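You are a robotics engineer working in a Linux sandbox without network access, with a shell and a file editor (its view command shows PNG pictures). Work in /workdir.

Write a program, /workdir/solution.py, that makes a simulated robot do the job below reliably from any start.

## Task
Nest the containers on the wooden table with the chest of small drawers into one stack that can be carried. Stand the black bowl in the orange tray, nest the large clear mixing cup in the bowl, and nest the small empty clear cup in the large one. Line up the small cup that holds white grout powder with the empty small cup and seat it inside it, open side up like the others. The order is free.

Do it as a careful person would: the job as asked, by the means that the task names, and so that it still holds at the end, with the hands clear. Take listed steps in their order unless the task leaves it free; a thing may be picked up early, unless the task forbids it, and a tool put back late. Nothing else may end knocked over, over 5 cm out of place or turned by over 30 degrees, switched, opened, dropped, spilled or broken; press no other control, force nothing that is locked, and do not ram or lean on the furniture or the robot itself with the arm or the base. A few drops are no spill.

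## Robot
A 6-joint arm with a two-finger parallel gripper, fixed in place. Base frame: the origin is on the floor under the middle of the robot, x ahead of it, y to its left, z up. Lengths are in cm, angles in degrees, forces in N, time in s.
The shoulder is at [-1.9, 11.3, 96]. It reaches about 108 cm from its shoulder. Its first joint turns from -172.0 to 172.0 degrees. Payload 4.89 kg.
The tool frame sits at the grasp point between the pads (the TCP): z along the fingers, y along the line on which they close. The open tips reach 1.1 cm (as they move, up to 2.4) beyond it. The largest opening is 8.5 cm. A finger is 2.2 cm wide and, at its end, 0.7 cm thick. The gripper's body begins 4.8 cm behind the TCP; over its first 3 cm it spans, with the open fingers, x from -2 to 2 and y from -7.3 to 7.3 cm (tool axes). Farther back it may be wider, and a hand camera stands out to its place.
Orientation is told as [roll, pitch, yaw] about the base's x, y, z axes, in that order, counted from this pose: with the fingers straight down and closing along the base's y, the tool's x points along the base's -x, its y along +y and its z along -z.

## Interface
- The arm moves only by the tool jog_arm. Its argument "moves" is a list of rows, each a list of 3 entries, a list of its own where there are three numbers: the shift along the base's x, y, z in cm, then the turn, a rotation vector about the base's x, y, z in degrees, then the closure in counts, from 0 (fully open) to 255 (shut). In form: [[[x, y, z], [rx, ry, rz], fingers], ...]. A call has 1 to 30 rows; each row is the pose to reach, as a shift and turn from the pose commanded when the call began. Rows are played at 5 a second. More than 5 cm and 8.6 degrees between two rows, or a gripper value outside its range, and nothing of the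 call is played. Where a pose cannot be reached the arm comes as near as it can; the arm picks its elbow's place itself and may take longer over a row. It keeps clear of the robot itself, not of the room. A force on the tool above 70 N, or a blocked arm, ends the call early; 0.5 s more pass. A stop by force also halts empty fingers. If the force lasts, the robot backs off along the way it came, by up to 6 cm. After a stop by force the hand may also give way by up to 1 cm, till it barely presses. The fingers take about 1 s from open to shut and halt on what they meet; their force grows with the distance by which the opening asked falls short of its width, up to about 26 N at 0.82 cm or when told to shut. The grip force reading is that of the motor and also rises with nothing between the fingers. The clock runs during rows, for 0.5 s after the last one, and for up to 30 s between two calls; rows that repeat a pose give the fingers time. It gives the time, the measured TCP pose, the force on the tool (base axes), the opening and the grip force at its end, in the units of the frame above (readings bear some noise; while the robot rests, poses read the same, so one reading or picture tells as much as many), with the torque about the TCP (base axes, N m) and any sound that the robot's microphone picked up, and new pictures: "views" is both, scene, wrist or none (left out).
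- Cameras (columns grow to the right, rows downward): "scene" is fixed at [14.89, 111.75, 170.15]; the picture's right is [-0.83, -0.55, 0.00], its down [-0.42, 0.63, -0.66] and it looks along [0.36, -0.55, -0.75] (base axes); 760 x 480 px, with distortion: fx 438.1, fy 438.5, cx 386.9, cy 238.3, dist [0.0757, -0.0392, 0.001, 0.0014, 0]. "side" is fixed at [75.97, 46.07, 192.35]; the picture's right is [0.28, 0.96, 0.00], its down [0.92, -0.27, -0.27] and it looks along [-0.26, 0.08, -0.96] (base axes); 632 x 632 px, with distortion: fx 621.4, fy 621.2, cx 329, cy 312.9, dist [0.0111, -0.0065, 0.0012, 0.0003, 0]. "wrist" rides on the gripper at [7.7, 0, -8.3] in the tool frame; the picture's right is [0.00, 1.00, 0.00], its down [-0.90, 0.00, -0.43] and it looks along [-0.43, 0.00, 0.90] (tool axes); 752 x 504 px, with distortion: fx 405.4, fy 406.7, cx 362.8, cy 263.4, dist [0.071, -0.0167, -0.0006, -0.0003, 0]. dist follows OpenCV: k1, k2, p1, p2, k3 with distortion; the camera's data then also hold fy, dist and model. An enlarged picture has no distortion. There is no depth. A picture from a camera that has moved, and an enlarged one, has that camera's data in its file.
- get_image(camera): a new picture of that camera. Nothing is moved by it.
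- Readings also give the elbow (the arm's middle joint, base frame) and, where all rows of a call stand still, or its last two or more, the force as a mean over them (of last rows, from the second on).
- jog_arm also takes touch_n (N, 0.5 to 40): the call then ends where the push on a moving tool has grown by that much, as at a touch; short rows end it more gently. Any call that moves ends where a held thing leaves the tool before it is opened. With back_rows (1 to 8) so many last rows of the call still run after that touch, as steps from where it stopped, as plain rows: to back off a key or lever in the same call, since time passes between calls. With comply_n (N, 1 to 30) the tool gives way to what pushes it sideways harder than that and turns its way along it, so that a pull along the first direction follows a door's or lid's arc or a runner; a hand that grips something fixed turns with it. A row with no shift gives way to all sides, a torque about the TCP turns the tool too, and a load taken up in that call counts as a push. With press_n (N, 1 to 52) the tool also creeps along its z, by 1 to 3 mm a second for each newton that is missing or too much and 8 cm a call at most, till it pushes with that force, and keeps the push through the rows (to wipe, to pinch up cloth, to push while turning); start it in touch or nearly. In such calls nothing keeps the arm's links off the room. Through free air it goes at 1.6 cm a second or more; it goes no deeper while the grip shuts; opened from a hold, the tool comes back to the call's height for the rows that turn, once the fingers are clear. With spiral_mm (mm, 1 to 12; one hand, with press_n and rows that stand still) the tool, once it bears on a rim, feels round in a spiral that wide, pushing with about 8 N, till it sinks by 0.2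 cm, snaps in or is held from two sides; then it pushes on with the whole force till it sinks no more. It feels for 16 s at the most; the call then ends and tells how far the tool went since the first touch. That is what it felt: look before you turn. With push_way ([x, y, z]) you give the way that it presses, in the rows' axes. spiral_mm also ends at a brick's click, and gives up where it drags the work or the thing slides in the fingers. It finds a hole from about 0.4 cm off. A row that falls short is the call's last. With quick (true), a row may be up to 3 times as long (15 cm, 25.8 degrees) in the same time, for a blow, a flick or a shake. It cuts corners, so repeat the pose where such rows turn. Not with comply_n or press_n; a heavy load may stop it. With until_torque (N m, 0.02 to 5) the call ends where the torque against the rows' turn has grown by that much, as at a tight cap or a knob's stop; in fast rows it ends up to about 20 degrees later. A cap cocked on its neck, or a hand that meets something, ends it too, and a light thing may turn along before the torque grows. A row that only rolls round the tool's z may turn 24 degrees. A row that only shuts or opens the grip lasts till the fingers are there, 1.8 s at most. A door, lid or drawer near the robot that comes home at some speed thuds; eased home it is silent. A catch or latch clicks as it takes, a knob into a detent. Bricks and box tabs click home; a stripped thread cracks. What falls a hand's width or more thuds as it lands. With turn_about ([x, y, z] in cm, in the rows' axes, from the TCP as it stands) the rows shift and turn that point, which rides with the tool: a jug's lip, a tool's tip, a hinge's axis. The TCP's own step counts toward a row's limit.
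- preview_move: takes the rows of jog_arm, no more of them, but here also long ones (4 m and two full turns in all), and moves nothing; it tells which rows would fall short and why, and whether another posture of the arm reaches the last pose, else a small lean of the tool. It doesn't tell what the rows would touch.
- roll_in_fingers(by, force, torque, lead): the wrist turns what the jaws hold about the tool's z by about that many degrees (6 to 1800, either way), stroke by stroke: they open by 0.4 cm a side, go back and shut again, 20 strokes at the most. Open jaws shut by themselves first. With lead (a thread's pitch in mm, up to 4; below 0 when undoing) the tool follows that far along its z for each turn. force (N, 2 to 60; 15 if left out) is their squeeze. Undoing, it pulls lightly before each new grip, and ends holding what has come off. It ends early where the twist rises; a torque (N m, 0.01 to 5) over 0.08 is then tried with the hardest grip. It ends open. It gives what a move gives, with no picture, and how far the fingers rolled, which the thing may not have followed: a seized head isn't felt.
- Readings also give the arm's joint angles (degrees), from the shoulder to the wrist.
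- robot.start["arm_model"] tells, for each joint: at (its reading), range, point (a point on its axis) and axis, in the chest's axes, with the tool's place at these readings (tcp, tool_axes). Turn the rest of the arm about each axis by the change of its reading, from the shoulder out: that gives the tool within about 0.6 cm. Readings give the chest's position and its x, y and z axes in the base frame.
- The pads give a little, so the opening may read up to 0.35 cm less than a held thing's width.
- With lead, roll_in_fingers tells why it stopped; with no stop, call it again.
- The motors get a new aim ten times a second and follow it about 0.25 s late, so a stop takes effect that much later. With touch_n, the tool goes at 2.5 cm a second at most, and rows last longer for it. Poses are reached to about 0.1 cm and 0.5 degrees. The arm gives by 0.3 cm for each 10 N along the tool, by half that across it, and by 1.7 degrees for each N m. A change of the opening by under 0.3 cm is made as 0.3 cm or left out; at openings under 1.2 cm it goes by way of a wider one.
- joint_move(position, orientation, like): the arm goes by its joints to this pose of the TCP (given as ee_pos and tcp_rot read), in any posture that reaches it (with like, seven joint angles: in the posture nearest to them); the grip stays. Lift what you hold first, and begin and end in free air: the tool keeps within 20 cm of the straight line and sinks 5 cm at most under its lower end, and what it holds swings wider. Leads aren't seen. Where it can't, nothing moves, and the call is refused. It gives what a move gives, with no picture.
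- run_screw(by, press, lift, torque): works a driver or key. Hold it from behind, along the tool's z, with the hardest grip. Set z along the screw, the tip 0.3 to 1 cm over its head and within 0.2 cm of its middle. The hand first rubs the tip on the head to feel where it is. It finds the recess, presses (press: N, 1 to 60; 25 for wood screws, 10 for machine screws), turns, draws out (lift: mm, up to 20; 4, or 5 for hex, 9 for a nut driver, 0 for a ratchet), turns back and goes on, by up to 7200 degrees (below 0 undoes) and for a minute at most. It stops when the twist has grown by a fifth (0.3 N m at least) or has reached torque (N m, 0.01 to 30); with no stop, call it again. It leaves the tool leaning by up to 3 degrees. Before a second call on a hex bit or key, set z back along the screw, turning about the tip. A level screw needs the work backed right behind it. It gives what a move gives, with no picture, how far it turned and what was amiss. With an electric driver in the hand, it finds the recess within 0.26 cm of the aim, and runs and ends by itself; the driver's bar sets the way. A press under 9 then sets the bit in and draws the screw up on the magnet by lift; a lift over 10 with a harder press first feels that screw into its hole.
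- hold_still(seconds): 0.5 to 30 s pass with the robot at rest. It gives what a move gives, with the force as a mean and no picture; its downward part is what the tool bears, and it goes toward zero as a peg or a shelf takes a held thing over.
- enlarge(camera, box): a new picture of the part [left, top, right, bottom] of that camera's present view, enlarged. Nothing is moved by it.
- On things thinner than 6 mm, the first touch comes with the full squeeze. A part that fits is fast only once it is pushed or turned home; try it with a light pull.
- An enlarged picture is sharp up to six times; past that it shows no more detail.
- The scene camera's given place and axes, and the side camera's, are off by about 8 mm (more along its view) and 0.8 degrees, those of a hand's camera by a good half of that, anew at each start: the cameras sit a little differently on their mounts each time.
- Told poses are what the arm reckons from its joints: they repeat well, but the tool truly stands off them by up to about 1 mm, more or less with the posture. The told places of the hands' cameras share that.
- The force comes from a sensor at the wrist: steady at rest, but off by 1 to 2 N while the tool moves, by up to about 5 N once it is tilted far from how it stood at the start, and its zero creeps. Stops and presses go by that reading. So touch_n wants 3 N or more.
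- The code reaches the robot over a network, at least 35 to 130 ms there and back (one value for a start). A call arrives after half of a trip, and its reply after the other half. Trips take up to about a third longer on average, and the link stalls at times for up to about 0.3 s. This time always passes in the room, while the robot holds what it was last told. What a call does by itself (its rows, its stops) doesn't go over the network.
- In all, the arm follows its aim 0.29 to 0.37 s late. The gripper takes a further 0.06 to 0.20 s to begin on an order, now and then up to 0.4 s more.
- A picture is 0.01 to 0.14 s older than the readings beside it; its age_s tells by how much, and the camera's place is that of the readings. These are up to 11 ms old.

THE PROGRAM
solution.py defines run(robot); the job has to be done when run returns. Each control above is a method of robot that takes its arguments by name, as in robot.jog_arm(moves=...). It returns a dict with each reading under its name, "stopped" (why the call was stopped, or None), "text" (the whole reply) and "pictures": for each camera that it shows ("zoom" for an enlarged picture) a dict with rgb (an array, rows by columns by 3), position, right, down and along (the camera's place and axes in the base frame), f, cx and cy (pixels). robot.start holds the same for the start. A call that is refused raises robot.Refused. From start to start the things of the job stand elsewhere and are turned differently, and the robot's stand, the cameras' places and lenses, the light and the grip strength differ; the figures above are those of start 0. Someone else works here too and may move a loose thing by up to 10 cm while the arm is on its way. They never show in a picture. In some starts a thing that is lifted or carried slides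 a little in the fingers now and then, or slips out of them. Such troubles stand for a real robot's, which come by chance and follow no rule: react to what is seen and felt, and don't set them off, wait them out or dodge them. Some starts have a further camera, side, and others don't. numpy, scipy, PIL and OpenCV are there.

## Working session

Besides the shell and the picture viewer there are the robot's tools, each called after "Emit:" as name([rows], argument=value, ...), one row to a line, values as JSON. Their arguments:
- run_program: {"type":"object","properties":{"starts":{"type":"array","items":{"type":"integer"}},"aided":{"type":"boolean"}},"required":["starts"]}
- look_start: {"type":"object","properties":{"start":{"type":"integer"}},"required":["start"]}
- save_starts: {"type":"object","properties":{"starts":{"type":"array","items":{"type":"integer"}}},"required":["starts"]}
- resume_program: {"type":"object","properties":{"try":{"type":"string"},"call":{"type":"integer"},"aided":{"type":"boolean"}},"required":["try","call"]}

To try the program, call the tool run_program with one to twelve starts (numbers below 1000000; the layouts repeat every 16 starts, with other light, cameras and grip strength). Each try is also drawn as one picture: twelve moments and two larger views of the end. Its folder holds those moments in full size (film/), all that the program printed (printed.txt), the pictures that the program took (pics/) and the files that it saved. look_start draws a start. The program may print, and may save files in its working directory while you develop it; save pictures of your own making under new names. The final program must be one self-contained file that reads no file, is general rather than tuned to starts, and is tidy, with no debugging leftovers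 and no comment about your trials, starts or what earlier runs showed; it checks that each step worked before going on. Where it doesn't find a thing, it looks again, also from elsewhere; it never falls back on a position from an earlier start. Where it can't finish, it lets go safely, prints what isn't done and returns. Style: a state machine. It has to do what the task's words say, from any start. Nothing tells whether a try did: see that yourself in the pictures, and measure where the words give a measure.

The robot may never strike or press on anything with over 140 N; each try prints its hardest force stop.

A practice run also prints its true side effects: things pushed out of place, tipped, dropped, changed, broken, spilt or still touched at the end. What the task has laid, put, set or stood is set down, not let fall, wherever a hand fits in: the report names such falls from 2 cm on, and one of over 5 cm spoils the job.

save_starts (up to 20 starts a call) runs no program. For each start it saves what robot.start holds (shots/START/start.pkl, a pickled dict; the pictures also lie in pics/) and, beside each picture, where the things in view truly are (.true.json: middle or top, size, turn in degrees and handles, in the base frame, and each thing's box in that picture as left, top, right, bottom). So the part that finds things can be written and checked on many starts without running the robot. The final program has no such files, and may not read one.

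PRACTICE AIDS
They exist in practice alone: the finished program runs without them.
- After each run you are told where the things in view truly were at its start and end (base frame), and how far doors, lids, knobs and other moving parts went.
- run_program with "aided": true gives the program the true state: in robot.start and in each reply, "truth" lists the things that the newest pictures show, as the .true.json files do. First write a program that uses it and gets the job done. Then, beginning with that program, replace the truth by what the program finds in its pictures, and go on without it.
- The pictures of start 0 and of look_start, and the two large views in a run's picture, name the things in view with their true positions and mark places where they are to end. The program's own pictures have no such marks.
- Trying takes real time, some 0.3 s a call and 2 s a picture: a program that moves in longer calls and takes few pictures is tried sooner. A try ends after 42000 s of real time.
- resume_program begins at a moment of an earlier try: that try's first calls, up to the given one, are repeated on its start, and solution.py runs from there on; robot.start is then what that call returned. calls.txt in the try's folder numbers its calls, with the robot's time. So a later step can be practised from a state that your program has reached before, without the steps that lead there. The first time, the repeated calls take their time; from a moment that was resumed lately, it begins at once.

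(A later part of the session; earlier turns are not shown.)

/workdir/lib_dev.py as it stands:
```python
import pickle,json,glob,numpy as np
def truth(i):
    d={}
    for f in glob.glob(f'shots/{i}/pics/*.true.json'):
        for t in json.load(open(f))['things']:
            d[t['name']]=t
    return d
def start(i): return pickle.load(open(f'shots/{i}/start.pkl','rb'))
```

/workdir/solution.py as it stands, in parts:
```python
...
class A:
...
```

View /tmp/a.png

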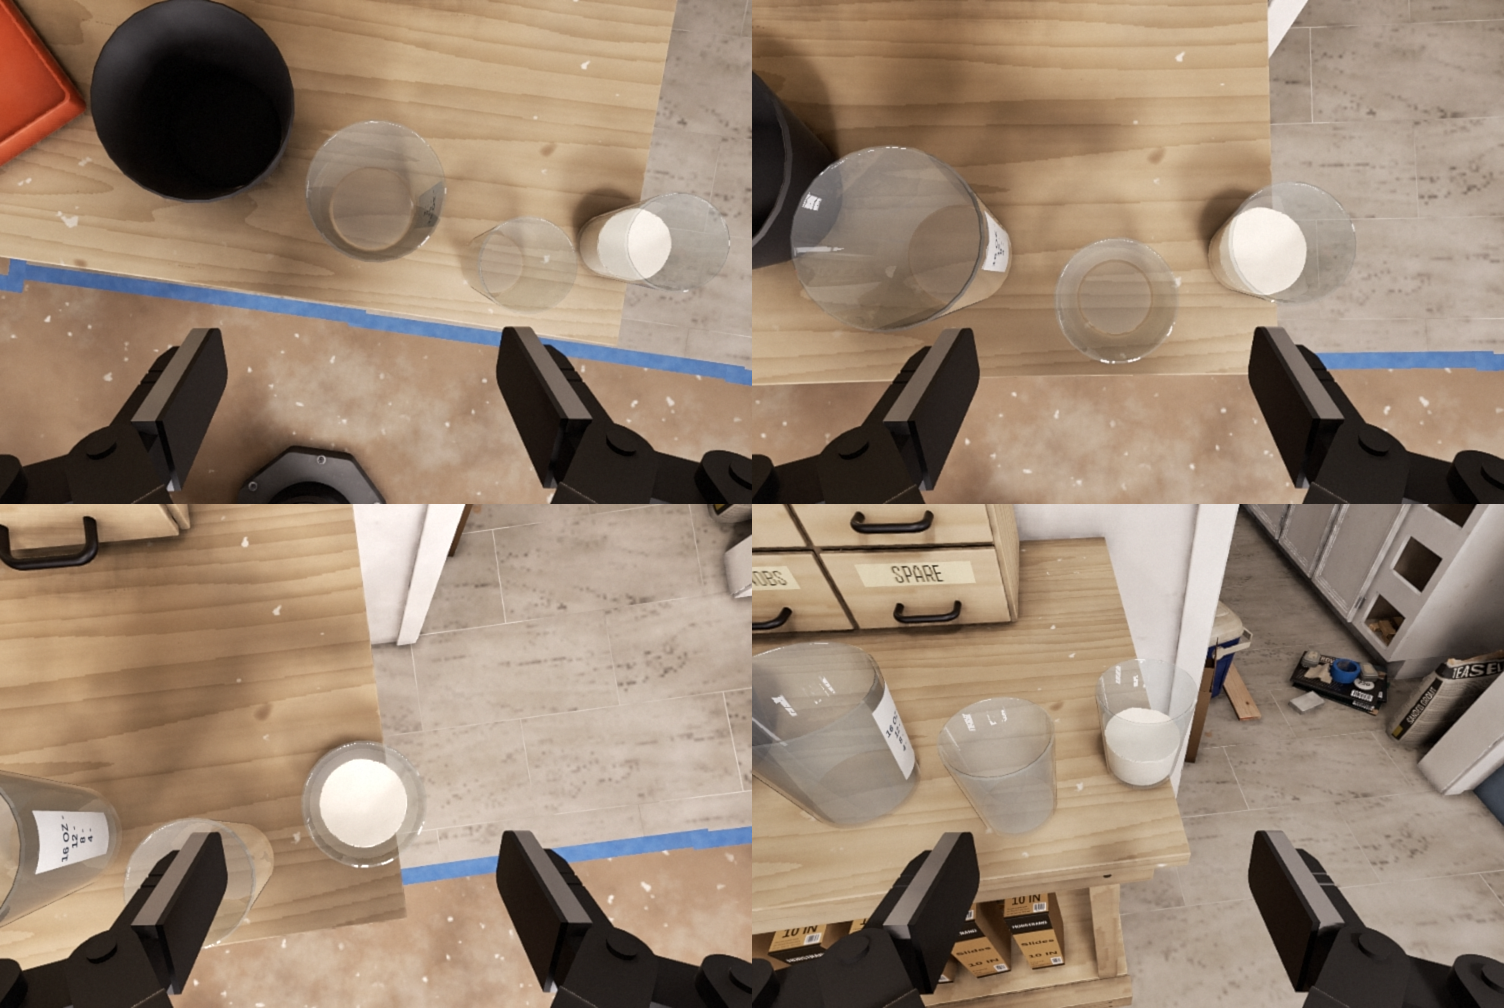

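View /tmp/b.png

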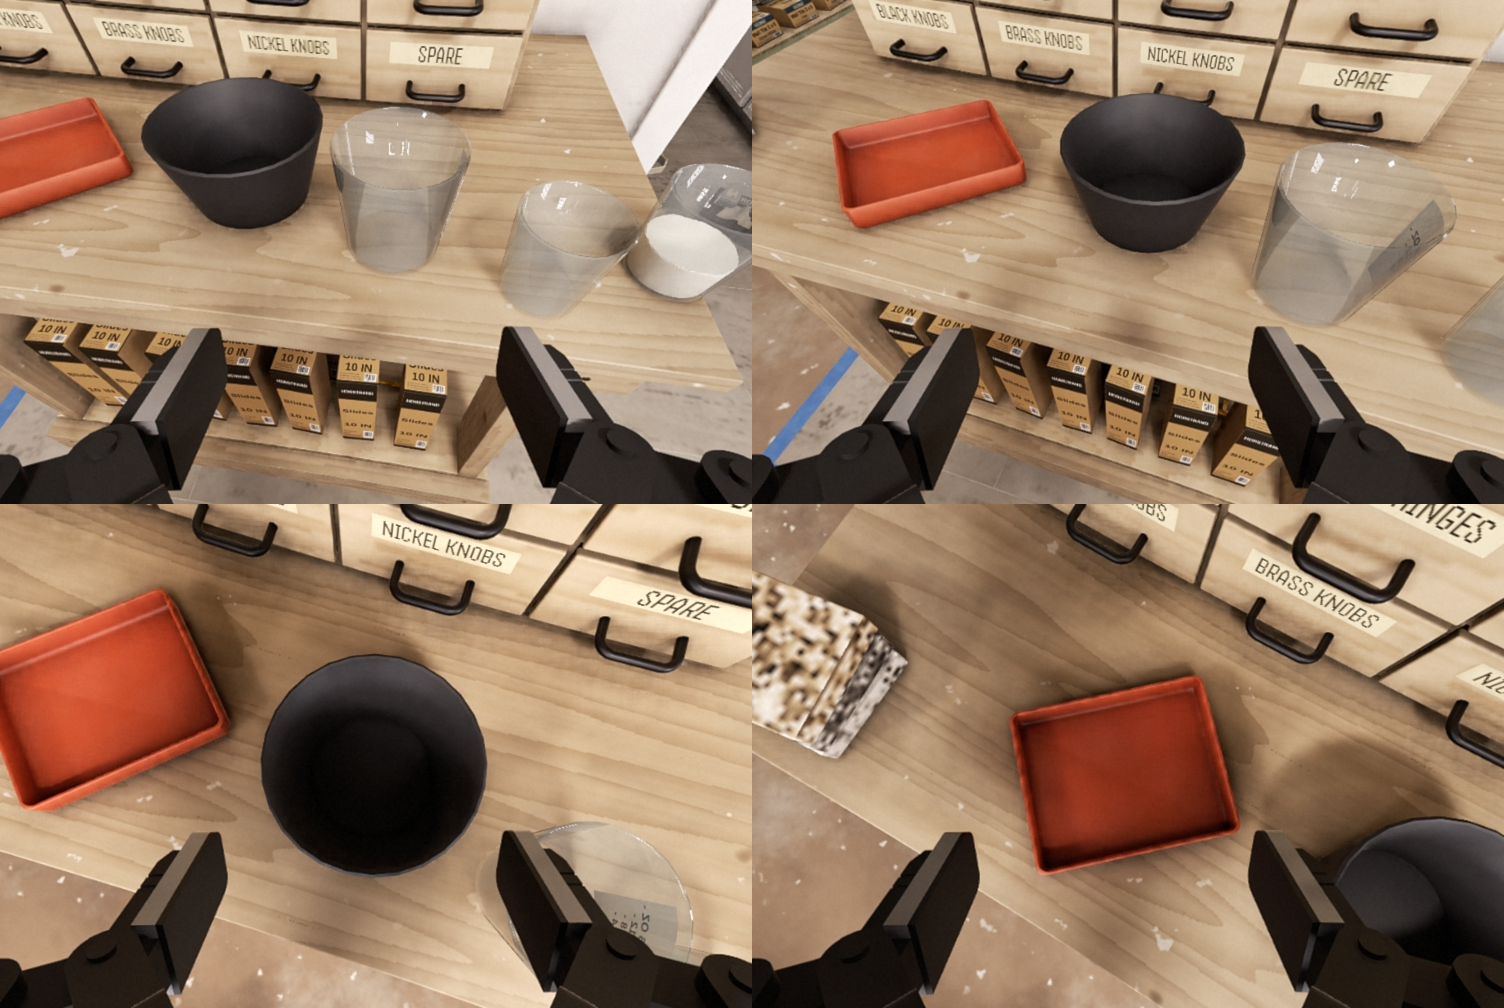

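```bash
cd /workdir; cat > cal.py <<'E'
import numpy as np, cv2, pickle, time
from scipy.spatial.transform import Rotation as Rot
from scipy.optimize import least_squares
def KD(p): return np.array([[p['f'],0,p['cx']],[0,p.get('fy',p['f']),p['cy']],[0,0,1.]]), np.array(p.get('dist',np.zeros(5)),float)
def pose(p,c=np.zeros(6)):
    R=np.column_stack([p['right'],p['down'],p['along']]); u,_,v=np.linalg.svd(R); R=u@v
    return R@Rot.from_rotvec(np.radians(c[3:])).as_matrix(), np.array(p['position'])+R@c[:3]
def proj(p,X,c=np.zeros(6)):
    R,t=pose(p,c); K,D=KD(p)
    return cv2.projectPoints(((X-t)@R).reshape(-1,1,3),np.zeros(3),np.zeros(3),K,D)[0].reshape(-1,2)
def calib(pics,verbose=True):
    sift=cv2.SIFT_create(contrastThreshold=0.01,nfeatures=2500); F=[]
    for p in pics:
        g=cv2.cvtColor(p['rgb'],cv2.COLOR_RGB2GRAY); m=np.full(g.shape,255,np.uint8); m[315:,:240]=0; m[315:,485:]=0
        k,d=sift.detectAndCompute(g,m); K,D=KD(p)
        n=cv2.undistortPoints(np.array([a.pt for a in k]).reshape(-1,1,2)-0.25,K,D).reshape(-1,2)
        F.append((np.c_[n,np.ones(len(n))],d))
    M=[]
    def epi(c,i,j,a,b):
        Ri,ti=pose(pics[i],c); Rj,tj=pose(pics[j],c); a=a@Ri.T; b=b@Rj.T; t=tj-ti
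        na=np.cross(t,a); nb=np.cross(t,b)
        return 405*np.sum(na*b,1)/np.sqrt(np.sum((na@Rj)[:,:2]**2,1)+np.sum((nb@Ri)[:,:2]**2,1))
    for i in range(len(pics)):
        for j in range(i):
            mm=[m for m,n in cv2.BFMatcher().knnMatch(F[i][1],F[j][1],k=2) if m.distance<0.72*n.distance]
            if len(mm)<8: continue
            a=F[i][0][[m.queryIdx for m in mm]]; b=F[j][0][[m.trainIdx for m in mm]]
            ok=abs(epi(np.zeros(6),i,j,a,b))<12
            if ok.sum()>8: M.append((i,j,a[ok],b[ok]))
    f=lambda c: np.concatenate([epi(c,*m) for m in M]+[c/np.r_[[.4]*3,[.45]*3]])
    c=np.zeros(6)
    for s in (3,1,.5): c=least_squares(f,c,loss='cauchy',f_scale=s).x
    if verbose: print(len(f(c)),np.median(abs(f(np.zeros(6)))),np.median(abs(f(c))),c.round(3))
    return c
if __name__=='__main__':
    o=pickle.load(open('runs/002_start0/out.pkl','rb')); pics=[r['pictures']['wrist'] for r in o]
    t=time.time(); c=calib(pics); print(time.time()-t); calib(pics[:4]); calib(pics[4:]); calib(pics[::2]); np.save('/tmp/c0.npy',c)
E
python3 cal.py
python3 -c "
from lib_dev import *
import cv2
ims=[start(i)['pictures']['wrist']['rgb'] for i in range(16)]
ims=[np.hstack([a[300:504,110:250],a[300:504,480:620]]) for a in ims]
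cv2.imwrite('/tmp/f.png',np.vstack([np.hstack(ims[r*4:r*4+4]) for r in range(4)])[:,:,::-1])
print([tuple(start(i)['pictures']['wrist']['dist'])+(start(i)['pictures']['wrist']['cx'],) for i in range(3)])
"
```

```text
1196 0.48795116815859096 0.2070528240328344 [-0.007  0.054 -1.02  -0.295  0.221  0.125]
1.6097209453582764
613 0.25629482469708215 0.10786676345156944 [-0.177  0.092 -0.957 -0.212  0.312  0.149]
347 0.550494833830103 0.25471028757051284 [-0.478  0.081 -2.543 -0.08   0.216 -0.05 ]
145 0.5505832010526944 0.11650625898284869 [ 0.042  0.188 -0.58  -0.068  0.322  0.289]
[(np.float64(0.071), np.float64(-0.0167), np.float64(-0.0006), np.float64(-0.0003), np.float64(0.0), 362.8), (np.float64(0.071), np.float64(-0.0167), np.float64(-0.0006), np.float64(-0.0003), np.float64(0.0), 362.8), (np.float64(0.071), np.float64(-0.0167), np.float64(-0.0006), np.float64(-0.0003), np.float64(0.0), 362.8)]
```

View /tmp/f.png

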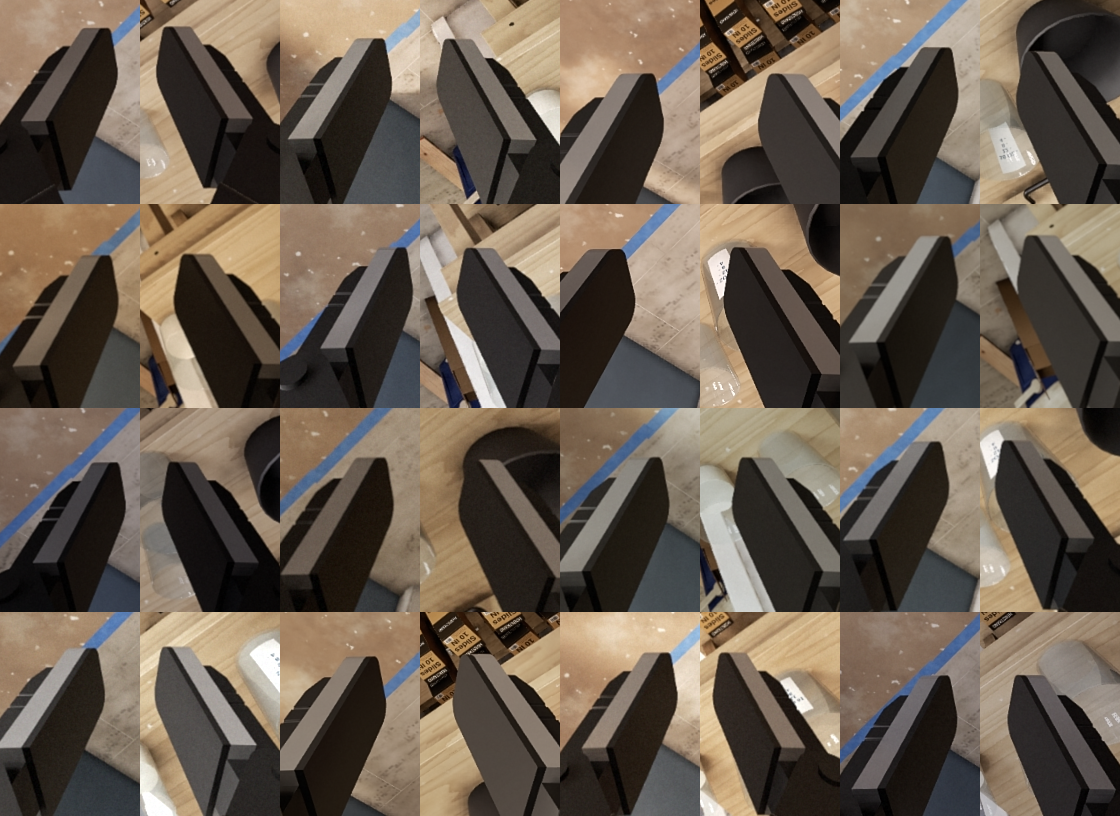

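```bash
cd /workdir; cat > meas.py <<'E'
from cal import *
o=pickle.load(open('runs/002_start0/out.pkl','rb')); pics=[r['pictures']['wrist'] for r in o]
c=np.load('/tmp/c0.npy')
def circ(x,y,z,r,n=200):
    a=np.linspace(0,2*np.pi,n,endpoint=False); return np.c_[x+r*np.cos(a),y+r*np.sin(a),z+0*a]
objs={'bowl':(57.7,72.7,[(7.6,7.5),(0,4.7)]),'mix':(64.4,59,[(10,5),(0,3.7)]),'small':(70.5,48,[(8,3.7),(0,2.8)]),'pow':(80.1,42.9,[(8,3.7),(0,2.8),(3.5,3.0)])}
tiles=[]
for k,vi in (('bowl',5),('mix',4),('small',3),('pow',3),('small',1),('pow',2)):
    x,y,L=objs[k]; p=pics[vi]
    P=[proj(p,circ(x,y,88+z,r,60),c) for z,r in L]; A=np.vstack(P); m=(A.min(0)+A.max(0))/2; h=(A.max(0)-A.min(0)).max()*.58; s=250/h
    M=np.array([[s,0,250-s*m[0]],[0,s,250-s*m[1]]]); im=cv2.warpAffine(p['rgb'],M,(500,500),flags=cv2.INTER_CUBIC)
    for q in A@M[:,:2].T+M[:,2]: cv2.circle(im,tuple(q.round().astype(int)),1,(0,255,0),-1)
    tiles.append(im)
cv2.imwrite('/tmp/a.png',np.vstack([np.hstack(tiles[:3]),np.hstack(tiles[3:])])[:,:,::-1])
E
python3 meas.py
```

```text
(no output)
```

View /tmp/a.png

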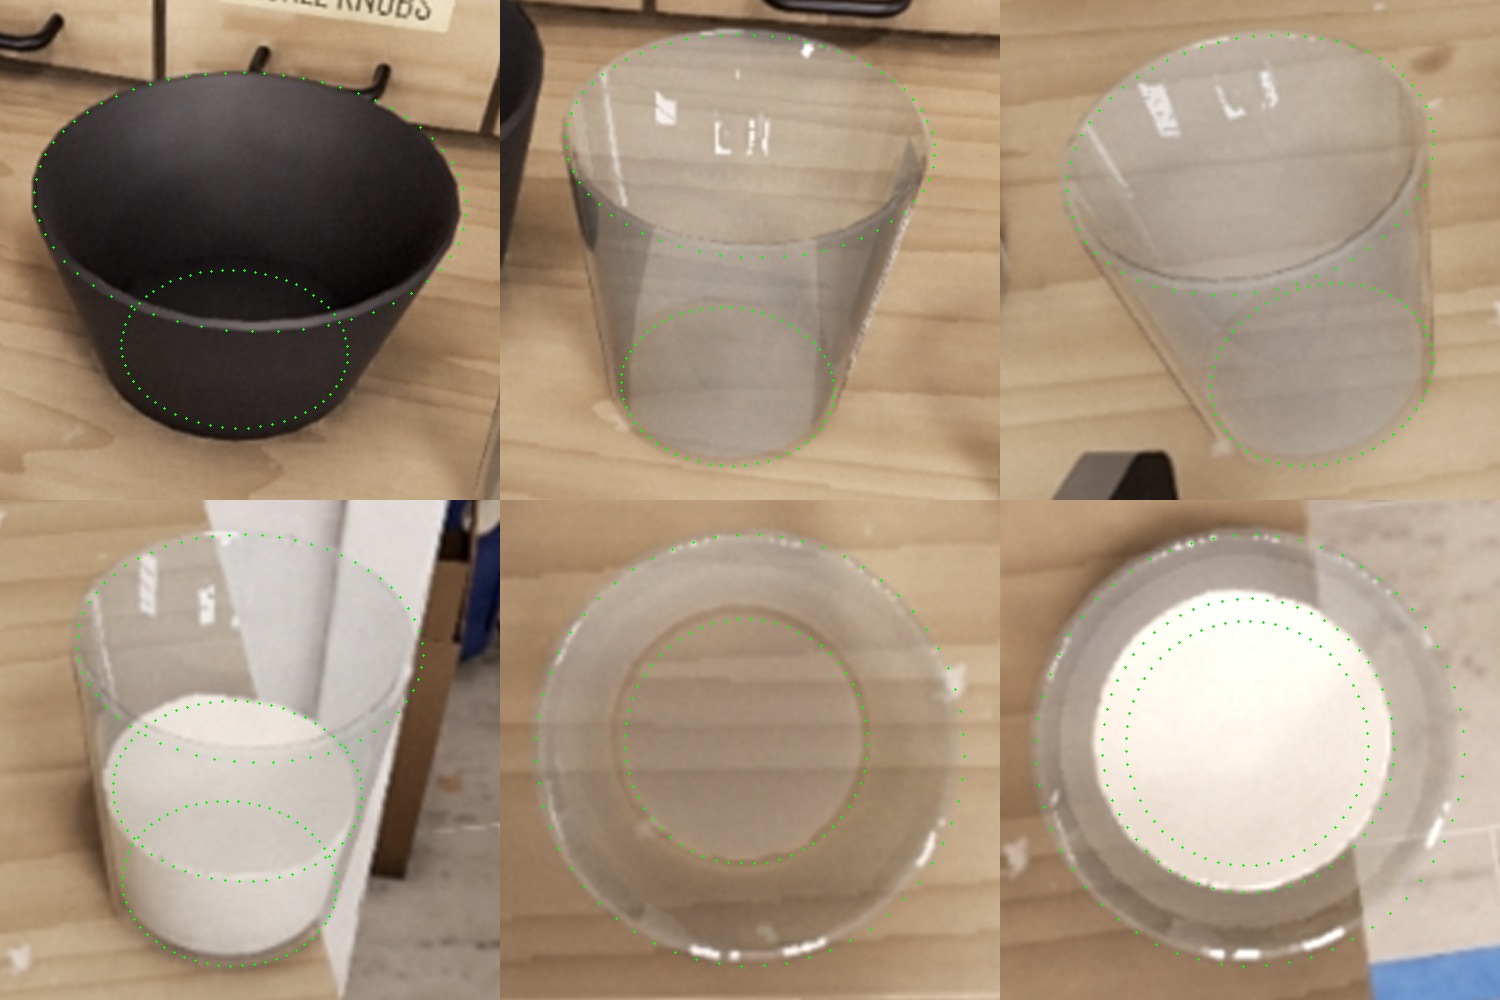

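```bash
cd /workdir; cat > solution.py <<'E'
import numpy as np, pickle
from scipy.spatial.transform import Rotation as Rot
R0=np.diag([-1.,1,-1]); UP=np.array([0,0,1.])
def rot_of(r): return Rot.from_euler('xyz',r['tcp_rot'],degrees=True).as_matrix()@R0
def tool_rot(psi,th,phi=0):
    psi,th,phi=np.radians([psi,th,phi])
    h=np.array([np.cos(psi),np.sin(psi),0]); l=np.array([-h[1],h[0],0]); up=np.cos(phi)*UP+np.sin(phi)*l
    z=np.sin(th)*h-np.cos(th)*up; x=np.cos(th)*h+np.sin(th)*up
    return np.column_stack([x,np.cross(z,x),z])
LOG=[]
class A:
    def __init__(s,robot): s.r=robot; s.last=robot.start; s.g=0; s.T={}; s.note(robot.start,'start')
    def note(s,r,tag):
        s.last=r; LOG.append((tag,r))
        tr=r.get('truth') or []
        for t in (tr['things'] if isinstance(tr,dict) else tr): s.T[t['name']]=t
        print(tag,r['ee_pos'],'q',r['joint angles'][3],r['joint angles'][6],'F',r['contact_force'],r['ft_torque'],'w',r['grip_width'],r['gripper_force'],r['stopped'])
    def go(s,p,R,tag,views='none',step=3,**k):
        p0=np.array(s.last['ee_pos']); Rn=rot_of(s.last)
        d=np.array(p)-p0; w=Rot.from_matrix(R@Rn.T).as_rotvec(degrees=True)
        n=int(max(np.ceil(np.linalg.norm(d)/step),np.ceil(np.linalg.norm(w)/7),1)); n=min(n,28)
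        rows=[[list(d*i/n),list(w*i/n),s.g] for i in list(range(1,n+1))+[n,n]]
        s.note(s.r.jog_arm(moves=rows,views=views,**k),tag)
    def grip(s,g,tag,views='none'):
        s.g=g; s.note(s.r.jog_arm(moves=[[[0,0,0],[0,0,0],g]]*4,views=views),tag)
    def show(s,n): t=s.T[n]; print('     ',n,t['centre'],t['tilt'],t['yaw'],t['foot_top_z'])
SH={'grout bowl':(7.5,5.25,7.6,.3,2.5),'mixing cup':(5,4,10,.2,2.0),'empty paint cup':(3.7,3,8,.2,1.4),'cup of grout powder':(3.7,3,8,.2,1.4)}
def pinch(n,foot,th):
    rt,rb,H,t,d=SH[n]; phi=np.arctan((rt-rb)/H)
    psi=np.degrees(np.arctan2(foot[1],foot[0]-6))+3
    R=tool_rot(psi,th,np.degrees(phi)); l=np.array([-np.sin(np.radians(psi)),np.cos(np.radians(psi)),0])
    P=foot+l*(rt-t/2-d/2*np.tan(phi)-.1)+UP*(H-d/2)
    return P+R[:,2]*(d/2/np.cos(np.radians(th))-2.4),R,l
def run(robot):
    a=A(robot); a.go(a.last['ee_pos'],tool_rot(90,0),'turn'); a.g=180
    a.go([45,50,118],tool_rot(60,25),'view','both')
    th=32
    for n,into,floor,clear,off in [('grout bowl','empty hardware tray',.3,4,0),('mixing cup','grout bowl',.4,9.5,0),('empty paint cup','mixing cup',.2,12,.5),('cup of grout powder','empty paint cup',2.3,12,0)]:
        f=np.array(a.T[n]['centre'][:2]+[a.T[n]['foot_top_z'][0]])
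        p,R,l=pinch(n,f,th)
        a.g=180
        a.go([p[0],p[1],106],R,'over '+n,'wrist'); a.go(p,R,'down','wrist',step=1.5); a.show(n)
        a.grip(255,'shut','both'); a.show(n)
        a.go(p+UP*clear,R,'lift','both',step=1.5); a.show(n); print(a.last['text'])
        g=np.array(a.T[into]['centre'][:2]+[a.T[into]['foot_top_z'][0]+floor])
        q,R,l=pinch(n,g,th); q=q-l*off
        a.go([q[0],q[1],p[2]+clear],R,'carry','both',step=2); a.show(n); a.show(into)
        a.go(q+UP*1.5,R,'lower','wrist',step=1.5,touch_n=4); a.show(n); a.show(into)
        a.go(q-UP*.6,R,'touch','both',step=.3,touch_n=3); a.show(n); a.show(into)
        a.grip(225,'open','wrist'); a.show(n)
        p=np.array(a.last['ee_pos']); rt,rb,H,t,d=SH[n]
        a.go(p+(UP+l*(rt-rb)/H)*4,R,'up','wrist',step=1); a.show(n); a.show(into)
        a.go(np.r_[np.array(a.last['ee_pos'][:2])*.96,108],R,'up2','both'); a.show(n); a.show(into)
    pickle.dump(LOG,open('out.pkl','wb'))
E
```

```text
(no output)
```

Emit:
run_program(starts=[0], aided=true)

```text
start 0: the program ran to its end; ended at 119 s after 42 calls; force stops 0; side effects: none; picture: runs/003_start0/film.png
truly, at the start (base frame, cm): grout bowl middle [57.7, 72.7, 91.8], turned 138.0 degrees; empty hardware tray middle [41.4, 88.2, 89.2], turned 178.0 degrees; mixing cup middle [64.4, 59.0, 93.0], turned 45.0 degrees; empty paint cup middle [70.5, 48.0, 92.0], turned 76.0 degrees; cup of grout powder middle [80.1, 42.9, 92.0], turned -45.0 degrees
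truly, at the end (base frame, cm): grout bowl middle [41.4, 88.2, 92.2], turned 151.0 degrees; empty hardware tray middle [41.4, 88.3, 89.2], turned 178.0 degrees; mixing cup middle [41.5, 87.9, 93.8], turned 61.0 degrees; empty paint cup middle [41.3, 87.9, 93.2], turned 97.0 degrees; cup of grout powder middle [41.2, 87.9, 97.5], turned -4.0 degrees; worktop sample middle [19.0, 102.4, 93.0], turned -37.0 degrees; worktop sample middle [19.0, 102.4, 91.0], turned -41.0 degrees; worktop sample middle [19.0, 102.4, 89.0], turned -45.0 degrees; braces drawer middle [64.5, 103.4, 108.4], slid to 0.0 (shut 0.0, open 16.0); dowels drawer middle [52.5, 115.5, 108.4], slid to 0.0 (shut 0.0, open 16.0); brass hinges drawer middle [64.5, 103.4, 99.9], slid to 0.0 (shut 0.0, open 16.0); red nuts drawer middle [64.5, 103.4, 116.9], slid to 0.0 (shut 0.0, open 16.0); black hinges drawer middle [52.5, 115.5, 99.9], slid to 0.0 (shut 0.0, open 16.0); crimp rings drawer middle [52.5, 115.5, 116.9], slid to 0.0 (shut 0.0, open 16.0); brass knobs drawer middle [64.5, 103.4, 91.4], slid to 0.0 (shut 0.0, open 16.0); cabinet knob middle [69.8, 91.3, 90.9], turned -17.0 degrees
truly, parts that move: elbows drawer slides from 0 (shut) to 160 (open) mm: 0 at the start, 0 to 0 on the way, 0 at the end; nickel hinges drawer slides from 0 (shut) to 160 (open) mm: 0 at the start, 0 to 0 on the way, 0 at the end; braces drawer slides from 0 (shut) to 160 (open) mm: 0 at the start, 0 to 0 on the way, 0 at the end; brass hinges drawer slides from 0 (shut) to 160 (open) mm: 0 at the start, 0 to 0 on the way, 0 at the end; yellow nuts drawer slides from 0 (shut) to 160 (open) mm: 0 at the start, 0 to 0 on the way, 0 at the end; red nuts drawer slides from 0 (shut) to 160 (open) mm: 0 at the start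, 0 to 0 on the way, 0 at the end; nickel knobs drawer slides from 0 (shut) to 160 (open) mm: 0 at the start, 0 to 0 on the way, 0 at the end; brass knobs drawer slides from 0 (shut) to 160 (open) mm: 0 at the start, 0 to 0 on the way, 0 at the end
5.43, 96.6] q 76.8 168.8 F [0.4, 0.7, -0.5] [-0.05, -0.03, 0.0] w 2.48 0.1 None
      cup of grout powder [80.1, 42.9, 92.0] 0 -45.0 [88.0, 96.0]
shut [77.49, 45.43, 96.6] q 76.8 168.8 F [0.4, 1.3, -0.8] [-0.07, -0.01, -0.02] w 0.63 24.6 None
      cup of grout powder [80.0, 42.9, 92.1] 2 -46.0 [88.0, 96.2]
lift [77.48, 45.43, 108.69] q 67.3 168.7 F [0.5, 1.0, -1.8] [-0.04, -0.02, -0.04] w 0.61 25.3 None
      cup of grout powder [80.1, 42.9, 104.1] 3 -45.0 [99.8, 108.3]
time: 103.3
ee_pos: [77.48, 45.43, 108.69]
tcp_rot: [6.1, 31.9, -143.6]
contact_force: [0.5, 1.0, -1.8]
mean force: [0.41, 0.98, -1.75]
ft_torque: [-0.04, -0.02, -0.04]
grip_width: 0.61
gripper_force: 25.3
joint angles: [23.0, 33.8, 0.0, 67.3, 133.6, 89.0, 168.7]
elbow: [27.5, 9.9, 131.3]
joints allow a turn about the tool's z of: [0.0, -340.0]
chest position: [0.02, 0.02, 96.01]
chest axes: [[1.0, 0.0, 0.0], [0.0, 1.0, 0.0], [0.0, 0.0, 1.0]]
carry [38.19, 88.19, 108.62] q 40.6 169.6 F [-0.5, -0.6, -1.0] [0.11, -0.1, 0.03] w 0.57 24.1 None
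      cup of grout powder [42.0, 88.1, 103.8] 6 -7.0 [99.3, 108.4]
      empty paint cup [41.9, 87.8, 93.2] 0 103.0 [89.2, 97.2]
lower [38.26, 88.19, 105.72] q 44.7 169.6 F [0.8, -0.8, -1.0] [0.16, 0.0, 0.1] w 0.57 25.0 stopped in row 3: the force on the tool changed by as much as was asked; the commanded pose now lies on the row's line, as far along as the tool got
      cup of grout powder [42.1, 88.1, 101.0] 7 -7.0 [96.4, 105.6]
      empty paint cup [42.0, 88.2, 93.2] 0 99.0 [89.2, 97.3]
touch [38.25, 88.17, 105.61] q 44.4 169.5 F [0.3, -0.3, -1.5] [0.12, -0.06, 0.08] w 0.57 24.2 stopped in row 3: the force on the tool changed by as much as was asked; the commanded pose now lies on the row's line, as far along as the tool got
      cup of grout powder [42.2, 88.1, 101.0] 7 -7.0 [96.3, 105.6]
      empty paint cup [42.0, 88.2, 93.2] 1 99.0 [89.2, 97.3]
open [38.24, 88.18, 105.62] q 44.4 169.5 F [-0.2, -0.4, -1.1] [0.13, -0.11, 0.06] w 1.01 0.1 None
      cup of grout powder [42.1, 88.1, 100.8] 10 -7.0 [96.0, 105.7]
up [37.93, 88.31, 109.6] q 39.2 169.9 F [0.0, -0.5, -0.8] [0.13, -0.09, 0.06] w 1.01 0.1 None
      cup of grout powder [41.2, 87.9, 97.5] 1 -4.0 [93.5, 101.6]
      empty paint cup [41.3, 87.9, 93.2] 0 97.0 [89.2, 97.2]
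up2 [36.46, 84.74, 108.04] q 53.7 169.5 F [0.2, -0.7, -0.7] [0.15, -0.05, 0.08] w 1.01 0.0 None
      cup of grout powder [41.2, 87.9, 97.5] 1 -4.0 [93.5, 101.6]
      empty paint cup [41.3, 87.9, 93.2] 0 97.0 [89.2, 97.2]
```

```bash
cd /workdir; grep -a -v -E "^(time|ee_pos|tcp_rot|contact|mean|ft_t|grip|joint|elbow|chest)" runs/003_start0/printed.txt | cut -c1-190 | head -95
```

```text
start [24.96, 29.69, 129.54] q 81.3 35.1 F [0.0, 0.0, 0.0] [0.0, 0.0, 0.0] w 8.53 0.2 None
turn [24.98, 29.69, 129.58] q 81.2 125.2 F [-0.4, -0.9, -0.3] [0.13, -0.05, 0.0] w 8.53 0.1 None
view [44.96, 49.98, 117.94] q 89.2 157.6 F [0.0, -1.1, -0.8] [0.18, -0.08, 0.08] w 2.48 0.1 None
over grout bowl [51.48, 76.13, 105.99] q 59.3 168.2 F [0.2, 0.7, -1.1] [-0.02, -0.1, 0.0] w 2.48 0.0 None
down [51.42, 76.1, 95.08] q 67.3 167.6 F [0.2, 0.9, -0.2] [-0.08, -0.03, -0.01] w 2.48 0.1 None
      grout bowl [57.7, 72.7, 91.8] 0 138.0 [88.0, 95.6]
shut [51.41, 76.11, 95.09] q 67.3 167.6 F [0.2, 1.7, -0.2] [-0.07, 0.06, -0.02] w 0.61 24.7 None
      grout bowl [57.7, 72.7, 91.8] 0 138.0 [88.0, 95.7]
lift [51.43, 76.09, 99.13] q 65.2 167.5 F [-0.4, 1.1, -2.6] [-0.02, -0.09, -0.08] w 0.61 25.2 None
      grout bowl [57.7, 72.7, 95.9] 1 138.0 [92.0, 99.9]
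carry [34.55, 89.98, 99.12] q 48.5 167.9 F [0.4, 0.0, -1.9] [0.07, 0.07, 0.07] w 0.61 25.1 None
      grout bowl [41.4, 88.1, 95.9] 0 151.0 [92.0, 99.7]
      empty hardware tray [41.4, 88.2, 89.2] 0 178.0 [88.0, 90.5]
lower [34.56, 90.01, 96.9] q 49.6 167.8 F [0.0, -0.2, -2.5] [0.13, -0.01, 0.06] w 0.61 25.1 None
      grout bowl [41.5, 88.1, 93.7] 1 151.0 [89.8, 97.5]
      empty hardware tray [41.4, 88.2, 89.2] 0 178.0 [88.0, 90.5]
touch [34.5, 90.09, 95.47] q 50.4 167.8 F [0.5, 0.5, -1.0] [0.07, 0.07, 0.07] w 0.61 24.9 stopped in row 7: the force on the tool changed by as much as was asked; the commanded pose now lies
      grout bowl [41.4, 88.2, 92.3] 1 151.0 [88.4, 96.2]
      empty hardware tray [41.4, 88.3, 89.2] 0 178.0 [88.0, 90.5]
open [34.5, 90.09, 95.47] q 50.4 167.8 F [0.5, 0.2, -1.6] [0.09, -0.07, 0.08] w 1.01 0.0 None
      grout bowl [41.4, 88.2, 92.2] 0 151.0 [88.4, 96.0]
up [33.4, 90.41, 99.51] q 47.7 168.7 F [0.2, 0.6, -0.9] [0.0, -0.08, 0.01] w 1.01 0.1 None
      grout bowl [41.4, 88.2, 92.2] 0 151.0 [88.4, 96.0]
      empty hardware tray [41.4, 88.3, 89.2] 0 178.0 [88.0, 90.5]
up2 [32.0, 86.82, 107.94] q 51.5 168.5 F [0.0, 0.6, -1.1] [0.01, -0.1, 0.0] w 1.01 0.2 None
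      grout bowl [41.4, 88.2, 92.2] 0 151.0 [88.4, 96.0]
      empty hardware tray [41.4, 88.3, 89.2] 0 178.0 [88.0, 90.5]
over mixing cup [60.44, 61.71, 106.03] q 75.2 169.1 F [0.2, 0.9, -1.0] [-0.06, -0.09, -0.01] w 2.48 0.1 None
down [60.33, 61.74, 98.01] q 81.1 169.6 F [0.4, 0.6, -0.2] [-0.05, 0.01, 0.03] w 2.48 0.0 None
      mixing cup [64.4, 59.0, 93.0] 0 45.0 [88.0, 98.0]
shut [60.33, 61.74, 98.01] q 81.1 169.6 F [0.5, 0.7, -0.8] [-0.02, -0.01, 0.02] w 0.63 24.5 None
      mixing cup [64.3, 58.9, 93.1] 2 41.0 [87.9, 98.3]
lift [60.38, 61.66, 107.57] q 73.8 169.1 F [0.0, 1.0, -1.5] [-0.03, -0.11, -0.04] w 0.63 24.8 None
      mixing cup [64.3, 58.8, 102.7] 2 42.0 [97.5, 107.9]
carry [36.71, 89.18, 107.48] q 40.4 170.0 F [0.3, -0.7, -0.4] [0.13, -0.01, 0.07] w 0.63 24.4 None
      mixing cup [41.4, 88.1, 102.6] 1 64.0 [97.4, 107.7]
      grout bowl [41.4, 88.2, 92.2] 0 151.0 [88.4, 96.0]
lower [36.62, 89.13, 100.38] q 48.5 170.0 F [0.2, -0.1, -1.0] [0.08, -0.03, 0.06] w 0.63 24.2 None
      mixing cup [41.3, 88.0, 95.5] 1 64.0 [90.3, 100.6]
      grout bowl [41.4, 88.2, 92.2] 0 151.0 [88.4, 96.0]
touch [36.61, 89.13, 98.8] q 49.9 170.0 F [0.5, -0.4, 0.9] [0.13, -0.03, 0.11] w 0.63 24.8 stopped in row 8: the force on the tool changed by as much as was asked; the commanded pose now lie
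      mixing cup [41.3, 88.0, 93.9] 1 64.0 [88.7, 99.1]
      grout bowl [41.4, 88.2, 92.2] 0 151.0 [88.4, 96.0]
open [36.61, 89.13, 98.8] q 49.9 170.0 F [-0.1, -0.5, -0.2] [0.09, -0.09, 0.06] w 1.01 0.7 None
      mixing cup [41.4, 88.0, 93.8] 0 64.0 [88.8, 98.9]
up [36.25, 89.28, 102.82] q 46.4 170.6 F [-0.1, -0.8, -1.1] [0.18, -0.11, 0.05] w 1.01 0.1 None
      mixing cup [41.4, 88.0, 93.8] 0 64.0 [88.8, 98.8]
      grout bowl [41.4, 88.2, 92.2] 0 151.0 [88.4, 96.0]
up2 [34.78, 85.7, 107.99] q 52.8 170.0 F [0.7, -0.7, -1.0] [0.18, -0.01, 0.11] w 1.01 0.1 None
      mixing cup [41.4, 88.0, 93.8] 0 64.0 [88.8, 98.8]
      grout bowl [41.4, 88.2, 92.2] 0 151.0 [88.4, 96.0]
over empty paint cup [67.63, 50.17, 106.02] q 81.0 168.5 F [-0.1, 1.6, -0.8] [-0.17, -0.09, -0.08] w 2.48 0.1 None
down [67.57, 50.26, 96.63] q 87.6 168.6 F [0.5, 1.0, -0.5] [-0.08, 0.0, 0.0] w 2.48 0.0 None
      empty paint cup [70.5, 48.0, 92.0] 0 76.0 [88.0, 96.0]
shut [67.56, 50.26, 96.63] q 87.6 168.4 F [0.8, 1.0, -1.2] [-0.06, -0.01, 0.01] w 0.67 25.2 None
      empty paint cup [70.4, 47.9, 92.1] 2 74.0 [88.0, 96.3]
lift [67.58, 50.21, 108.61] q 78.7 168.5 F [0.3, 0.5, -1.7] [0.03, -0.11, 0.0] w 0.63 25.1 None
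      empty paint cup [70.4, 47.9, 104.1] 2 74.0 [100.0, 108.3]
carry [38.26, 88.11, 108.6] q 41.2 168.9 F [0.7, -0.7, -1.0] [0.16, -0.02, 0.11] w 0.63 24.7 None
      empty paint cup [41.9, 87.7, 104.1] 2 106.0 [100.0, 108.3]
      mixing cup [41.4, 88.0, 93.8] 0 64.0 [88.8, 98.8]
lower [38.28, 88.22, 99.2] q 50.6 169.5 F [0.2, -0.4, -0.6] [0.1, -0.06, 0.07] w 0.63 24.9 None
      empty paint cup [41.9, 87.7, 94.7] 2 106.0 [90.5, 98.8]
      mixing cup [41.3, 88.0, 93.9] 1 64.0 [88.7, 99.0]
touch [38.26, 88.21, 98.44] q 51.3 169.3 F [0.2, -0.7, -0.2] [0.11, -0.07, 0.08] w 0.67 24.4 stopped in row 5: the force on the tool changed by as much as was asked; the commanded pose now l
      empty paint cup [41.9, 87.7, 93.9] 2 106.0 [89.8, 98.1]
      mixing cup [41.2, 87.9, 94.0] 3 63.0 [88.7, 99.3]
open [38.24, 88.21, 98.44] q 51.3 169.4 F [0.6, -0.6, 0.1] [0.11, 0.0, 0.11] w 1.01 0.0 None
      empty paint cup [41.7, 87.6, 93.6] 3 102.0 [89.4, 97.8]
up [37.91, 88.32, 102.47] q 47.9 169.4 F [0.3, -0.4, -0.9] [0.13, -0.05, 0.06] w 1.01 0.1 None
      empty paint cup [41.9, 87.8, 93.2] 0 103.0 [89.2, 97.2]
      mixing cup [41.3, 87.9, 93.8] 0 62.0 [88.8, 98.8]
up2 [36.39, 84.79, 107.99] q 54.0 169.2 F [0.7, -0.1, -0.5] [0.07, 0.03, 0.08] w 1.01 0.2 None
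      empty paint cup [41.9, 87.8, 93.2] 0 103.0 [89.2, 97.2]
      mixing cup [41.3, 87.9, 93.8] 0 62.0 [88.8, 98.8]
over cup of grout powder [77.42, 45.43, 105.97] q 69.7 168.8 F [0.4, 1.3, -0.9] [-0.12, -0.03, -0.05] w 2.48 0.1 None
down [77.49, 45.43, 96.6] q 76.8 168.8 F [0.4, 0.7, -0.5] [-0.05, -0.03, 0.0] w 2.48 0.1 None
      cup of grout powder [80.1, 42.9, 92.0] 0 -45.0 [88.0, 96.0]
shut [77.49, 45.43, 96.6] q 76.8 168.8 F [0.4, 1.3, -0.8] [-0.07, -0.01, -0.02] w 0.63 24.6 None
      cup of grout powder [80.0, 42.9, 92.1] 2 -46.0 [88.0, 96.2]
lift [77.48, 45.43, 108.69] q 67.3 168.7 F [0.5, 1.0, -1.8] [-0.04, -0.02, -0.04] w 0.61 25.3 None
      cup of grout powder [80.1, 42.9, 104.1] 3 -45.0 [99.8, 108.3]
carry [38.19, 88.19, 108.62] q 40.6 169.6 F [-0.5, -0.6, -1.0] [0.11, -0.1, 0.03] w 0.57 24.1 None
      cup of grout powder [42.0, 88.1, 103.8] 6 -7.0 [99.3, 108.4]
      empty paint cup [41.9, 87.8, 93.2] 0 103.0 [89.2, 97.2]
lower [38.26, 88.19, 105.72] q 44.7 169.6 F [0.8, -0.8, -1.0] [0.16, 0.0, 0.1] w 0.57 25.0 stopped in row 3: the force on the tool changed by as much as was asked; the commanded pose now lie
      cup of grout powder [42.1, 88.1, 101.0] 7 -7.0 [96.4, 105.6]
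      empty paint cup [42.0, 88.2, 93.2] 0 99.0 [89.2, 97.3]
touch [38.25, 88.17, 105.61] q 44.4 169.5 F [0.3, -0.3, -1.5] [0.12, -0.06, 0.08] w 0.57 24.2 stopped in row 3: the force on the tool changed by as much as was asked; the commanded pose now 
      cup of grout powder [42.2, 88.1, 101.0] 7 -7.0 [96.3, 105.6]
      empty paint cup [42.0, 88.2, 93.2] 1 99.0 [89.2, 97.3]
open [38.24, 88.18, 105.62] q 44.4 169.5 F [-0.2, -0.4, -1.1] [0.13, -0.11, 0.06] w 1.01 0.1 None
      cup of grout powder [42.1, 88.1, 100.8] 10 -7.0 [96.0, 105.7]
up [37.93, 88.31, 109.6] q 39.2 169.9 F [0.0, -0.5, -0.8] [0.13, -0.09, 0.06] w 1.01 0.1 None
      cup of grout powder [41.2, 87.9, 97.5] 1 -4.0 [93.5, 101.6]
```

View /workdir/runs/003_start0/film.png

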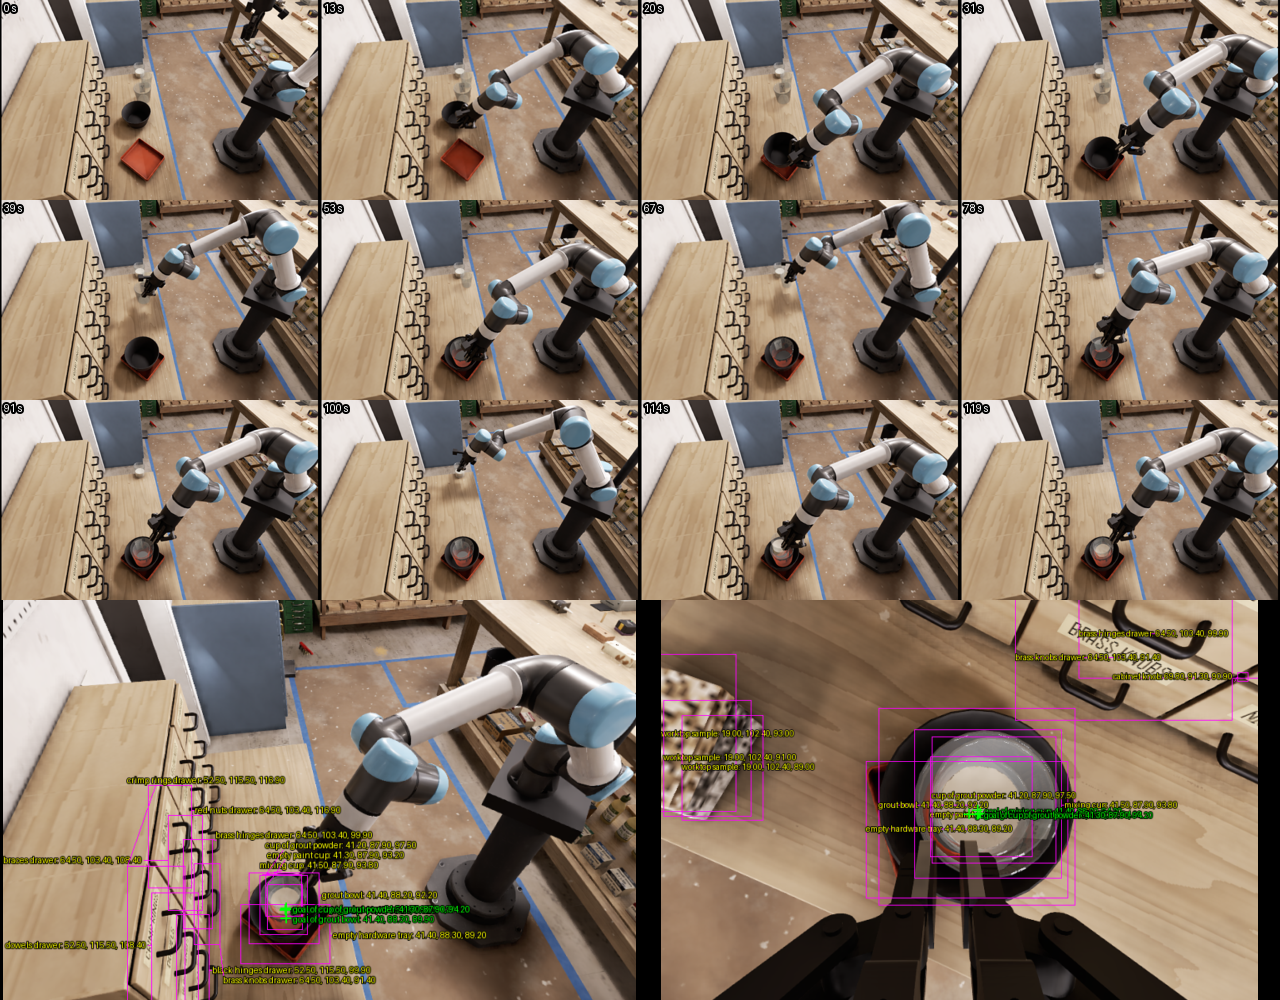

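```bash
cd /workdir; python3 - <<'E'
s=open('solution.py').read()
base=s[:s.index('def run(robot):')].replace("print(tag,r['ee_pos']","if not tag.startswith('_'): print(tag,r['ee_pos']")
open('exp_base.py','w').write(base)
open('solution.py','w').write(base+'''
def around(foot,th,dpsi):
    psi=np.degrees(np.arctan2(foot[1],foot[0]-6))+dpsi
    R=tool_rot(psi,th,0); P=foot+UP*(8-0.7)
    return P+R[:,2]*(1.0/np.cos(np.radians(th))-1.4),R
def run(robot):
    a=A(robot); a.go(a.last['ee_pos'],tool_rot(90,0),'_turn'); a.g=0
    a.go([55,42,115],tool_rot(50,25),'_view','both')
    n='cup of grout powder'; e='empty paint cup'; th=30
    foot=lambda n: np.array(a.T[n]['centre'][:2]+[a.T[n]['foot_top_z'][0]])
    p,R=around(foot(n),th,5)
    a.go([p[0],p[1],104],R,'_over','wrist'); a.go(p,R,'down','wrist',step=1.5); a.show(n)
    a.grip(80,'shut','wrist'); a.show(n)
    a.go(p+UP*10,R,'lift','both',step=1.5); a.show(n)
    for k,(dpsi,off) in enumerate([(5,0),(9,0),(13,0),(17,0),(21,0),(25,0),(29,0),(5,.2),(5,.35),(5,.5)]):
        q,R=around(foot(e),th,dpsi)
        a.go(q+UP*9.5,R,'_carry','wrist')
        q[:2]+=foot(e)[:2]-foot(n)[:2]+np.array([off,0])
        a.go(q+UP*9,R,'_carry')
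        a.go(q+UP*3,R,'touch %s %s'%(dpsi,off),'wrist',step=.3,touch_n=4); a.show(n); a.show(e)
        if k in (0,3): a.go(q+UP*3,R,'press','wrist',step=.15,touch_n=8); a.show(n); a.show(e)
        a.go(q+UP*9.5,R,'_up','wrist',step=1)
        if foot(e)[2]>88.3: print('STUCK'); a.show(e); break
    pickle.dump(LOG,open('out.pkl','wb'))
''')
E
```

```text
(no output)
```

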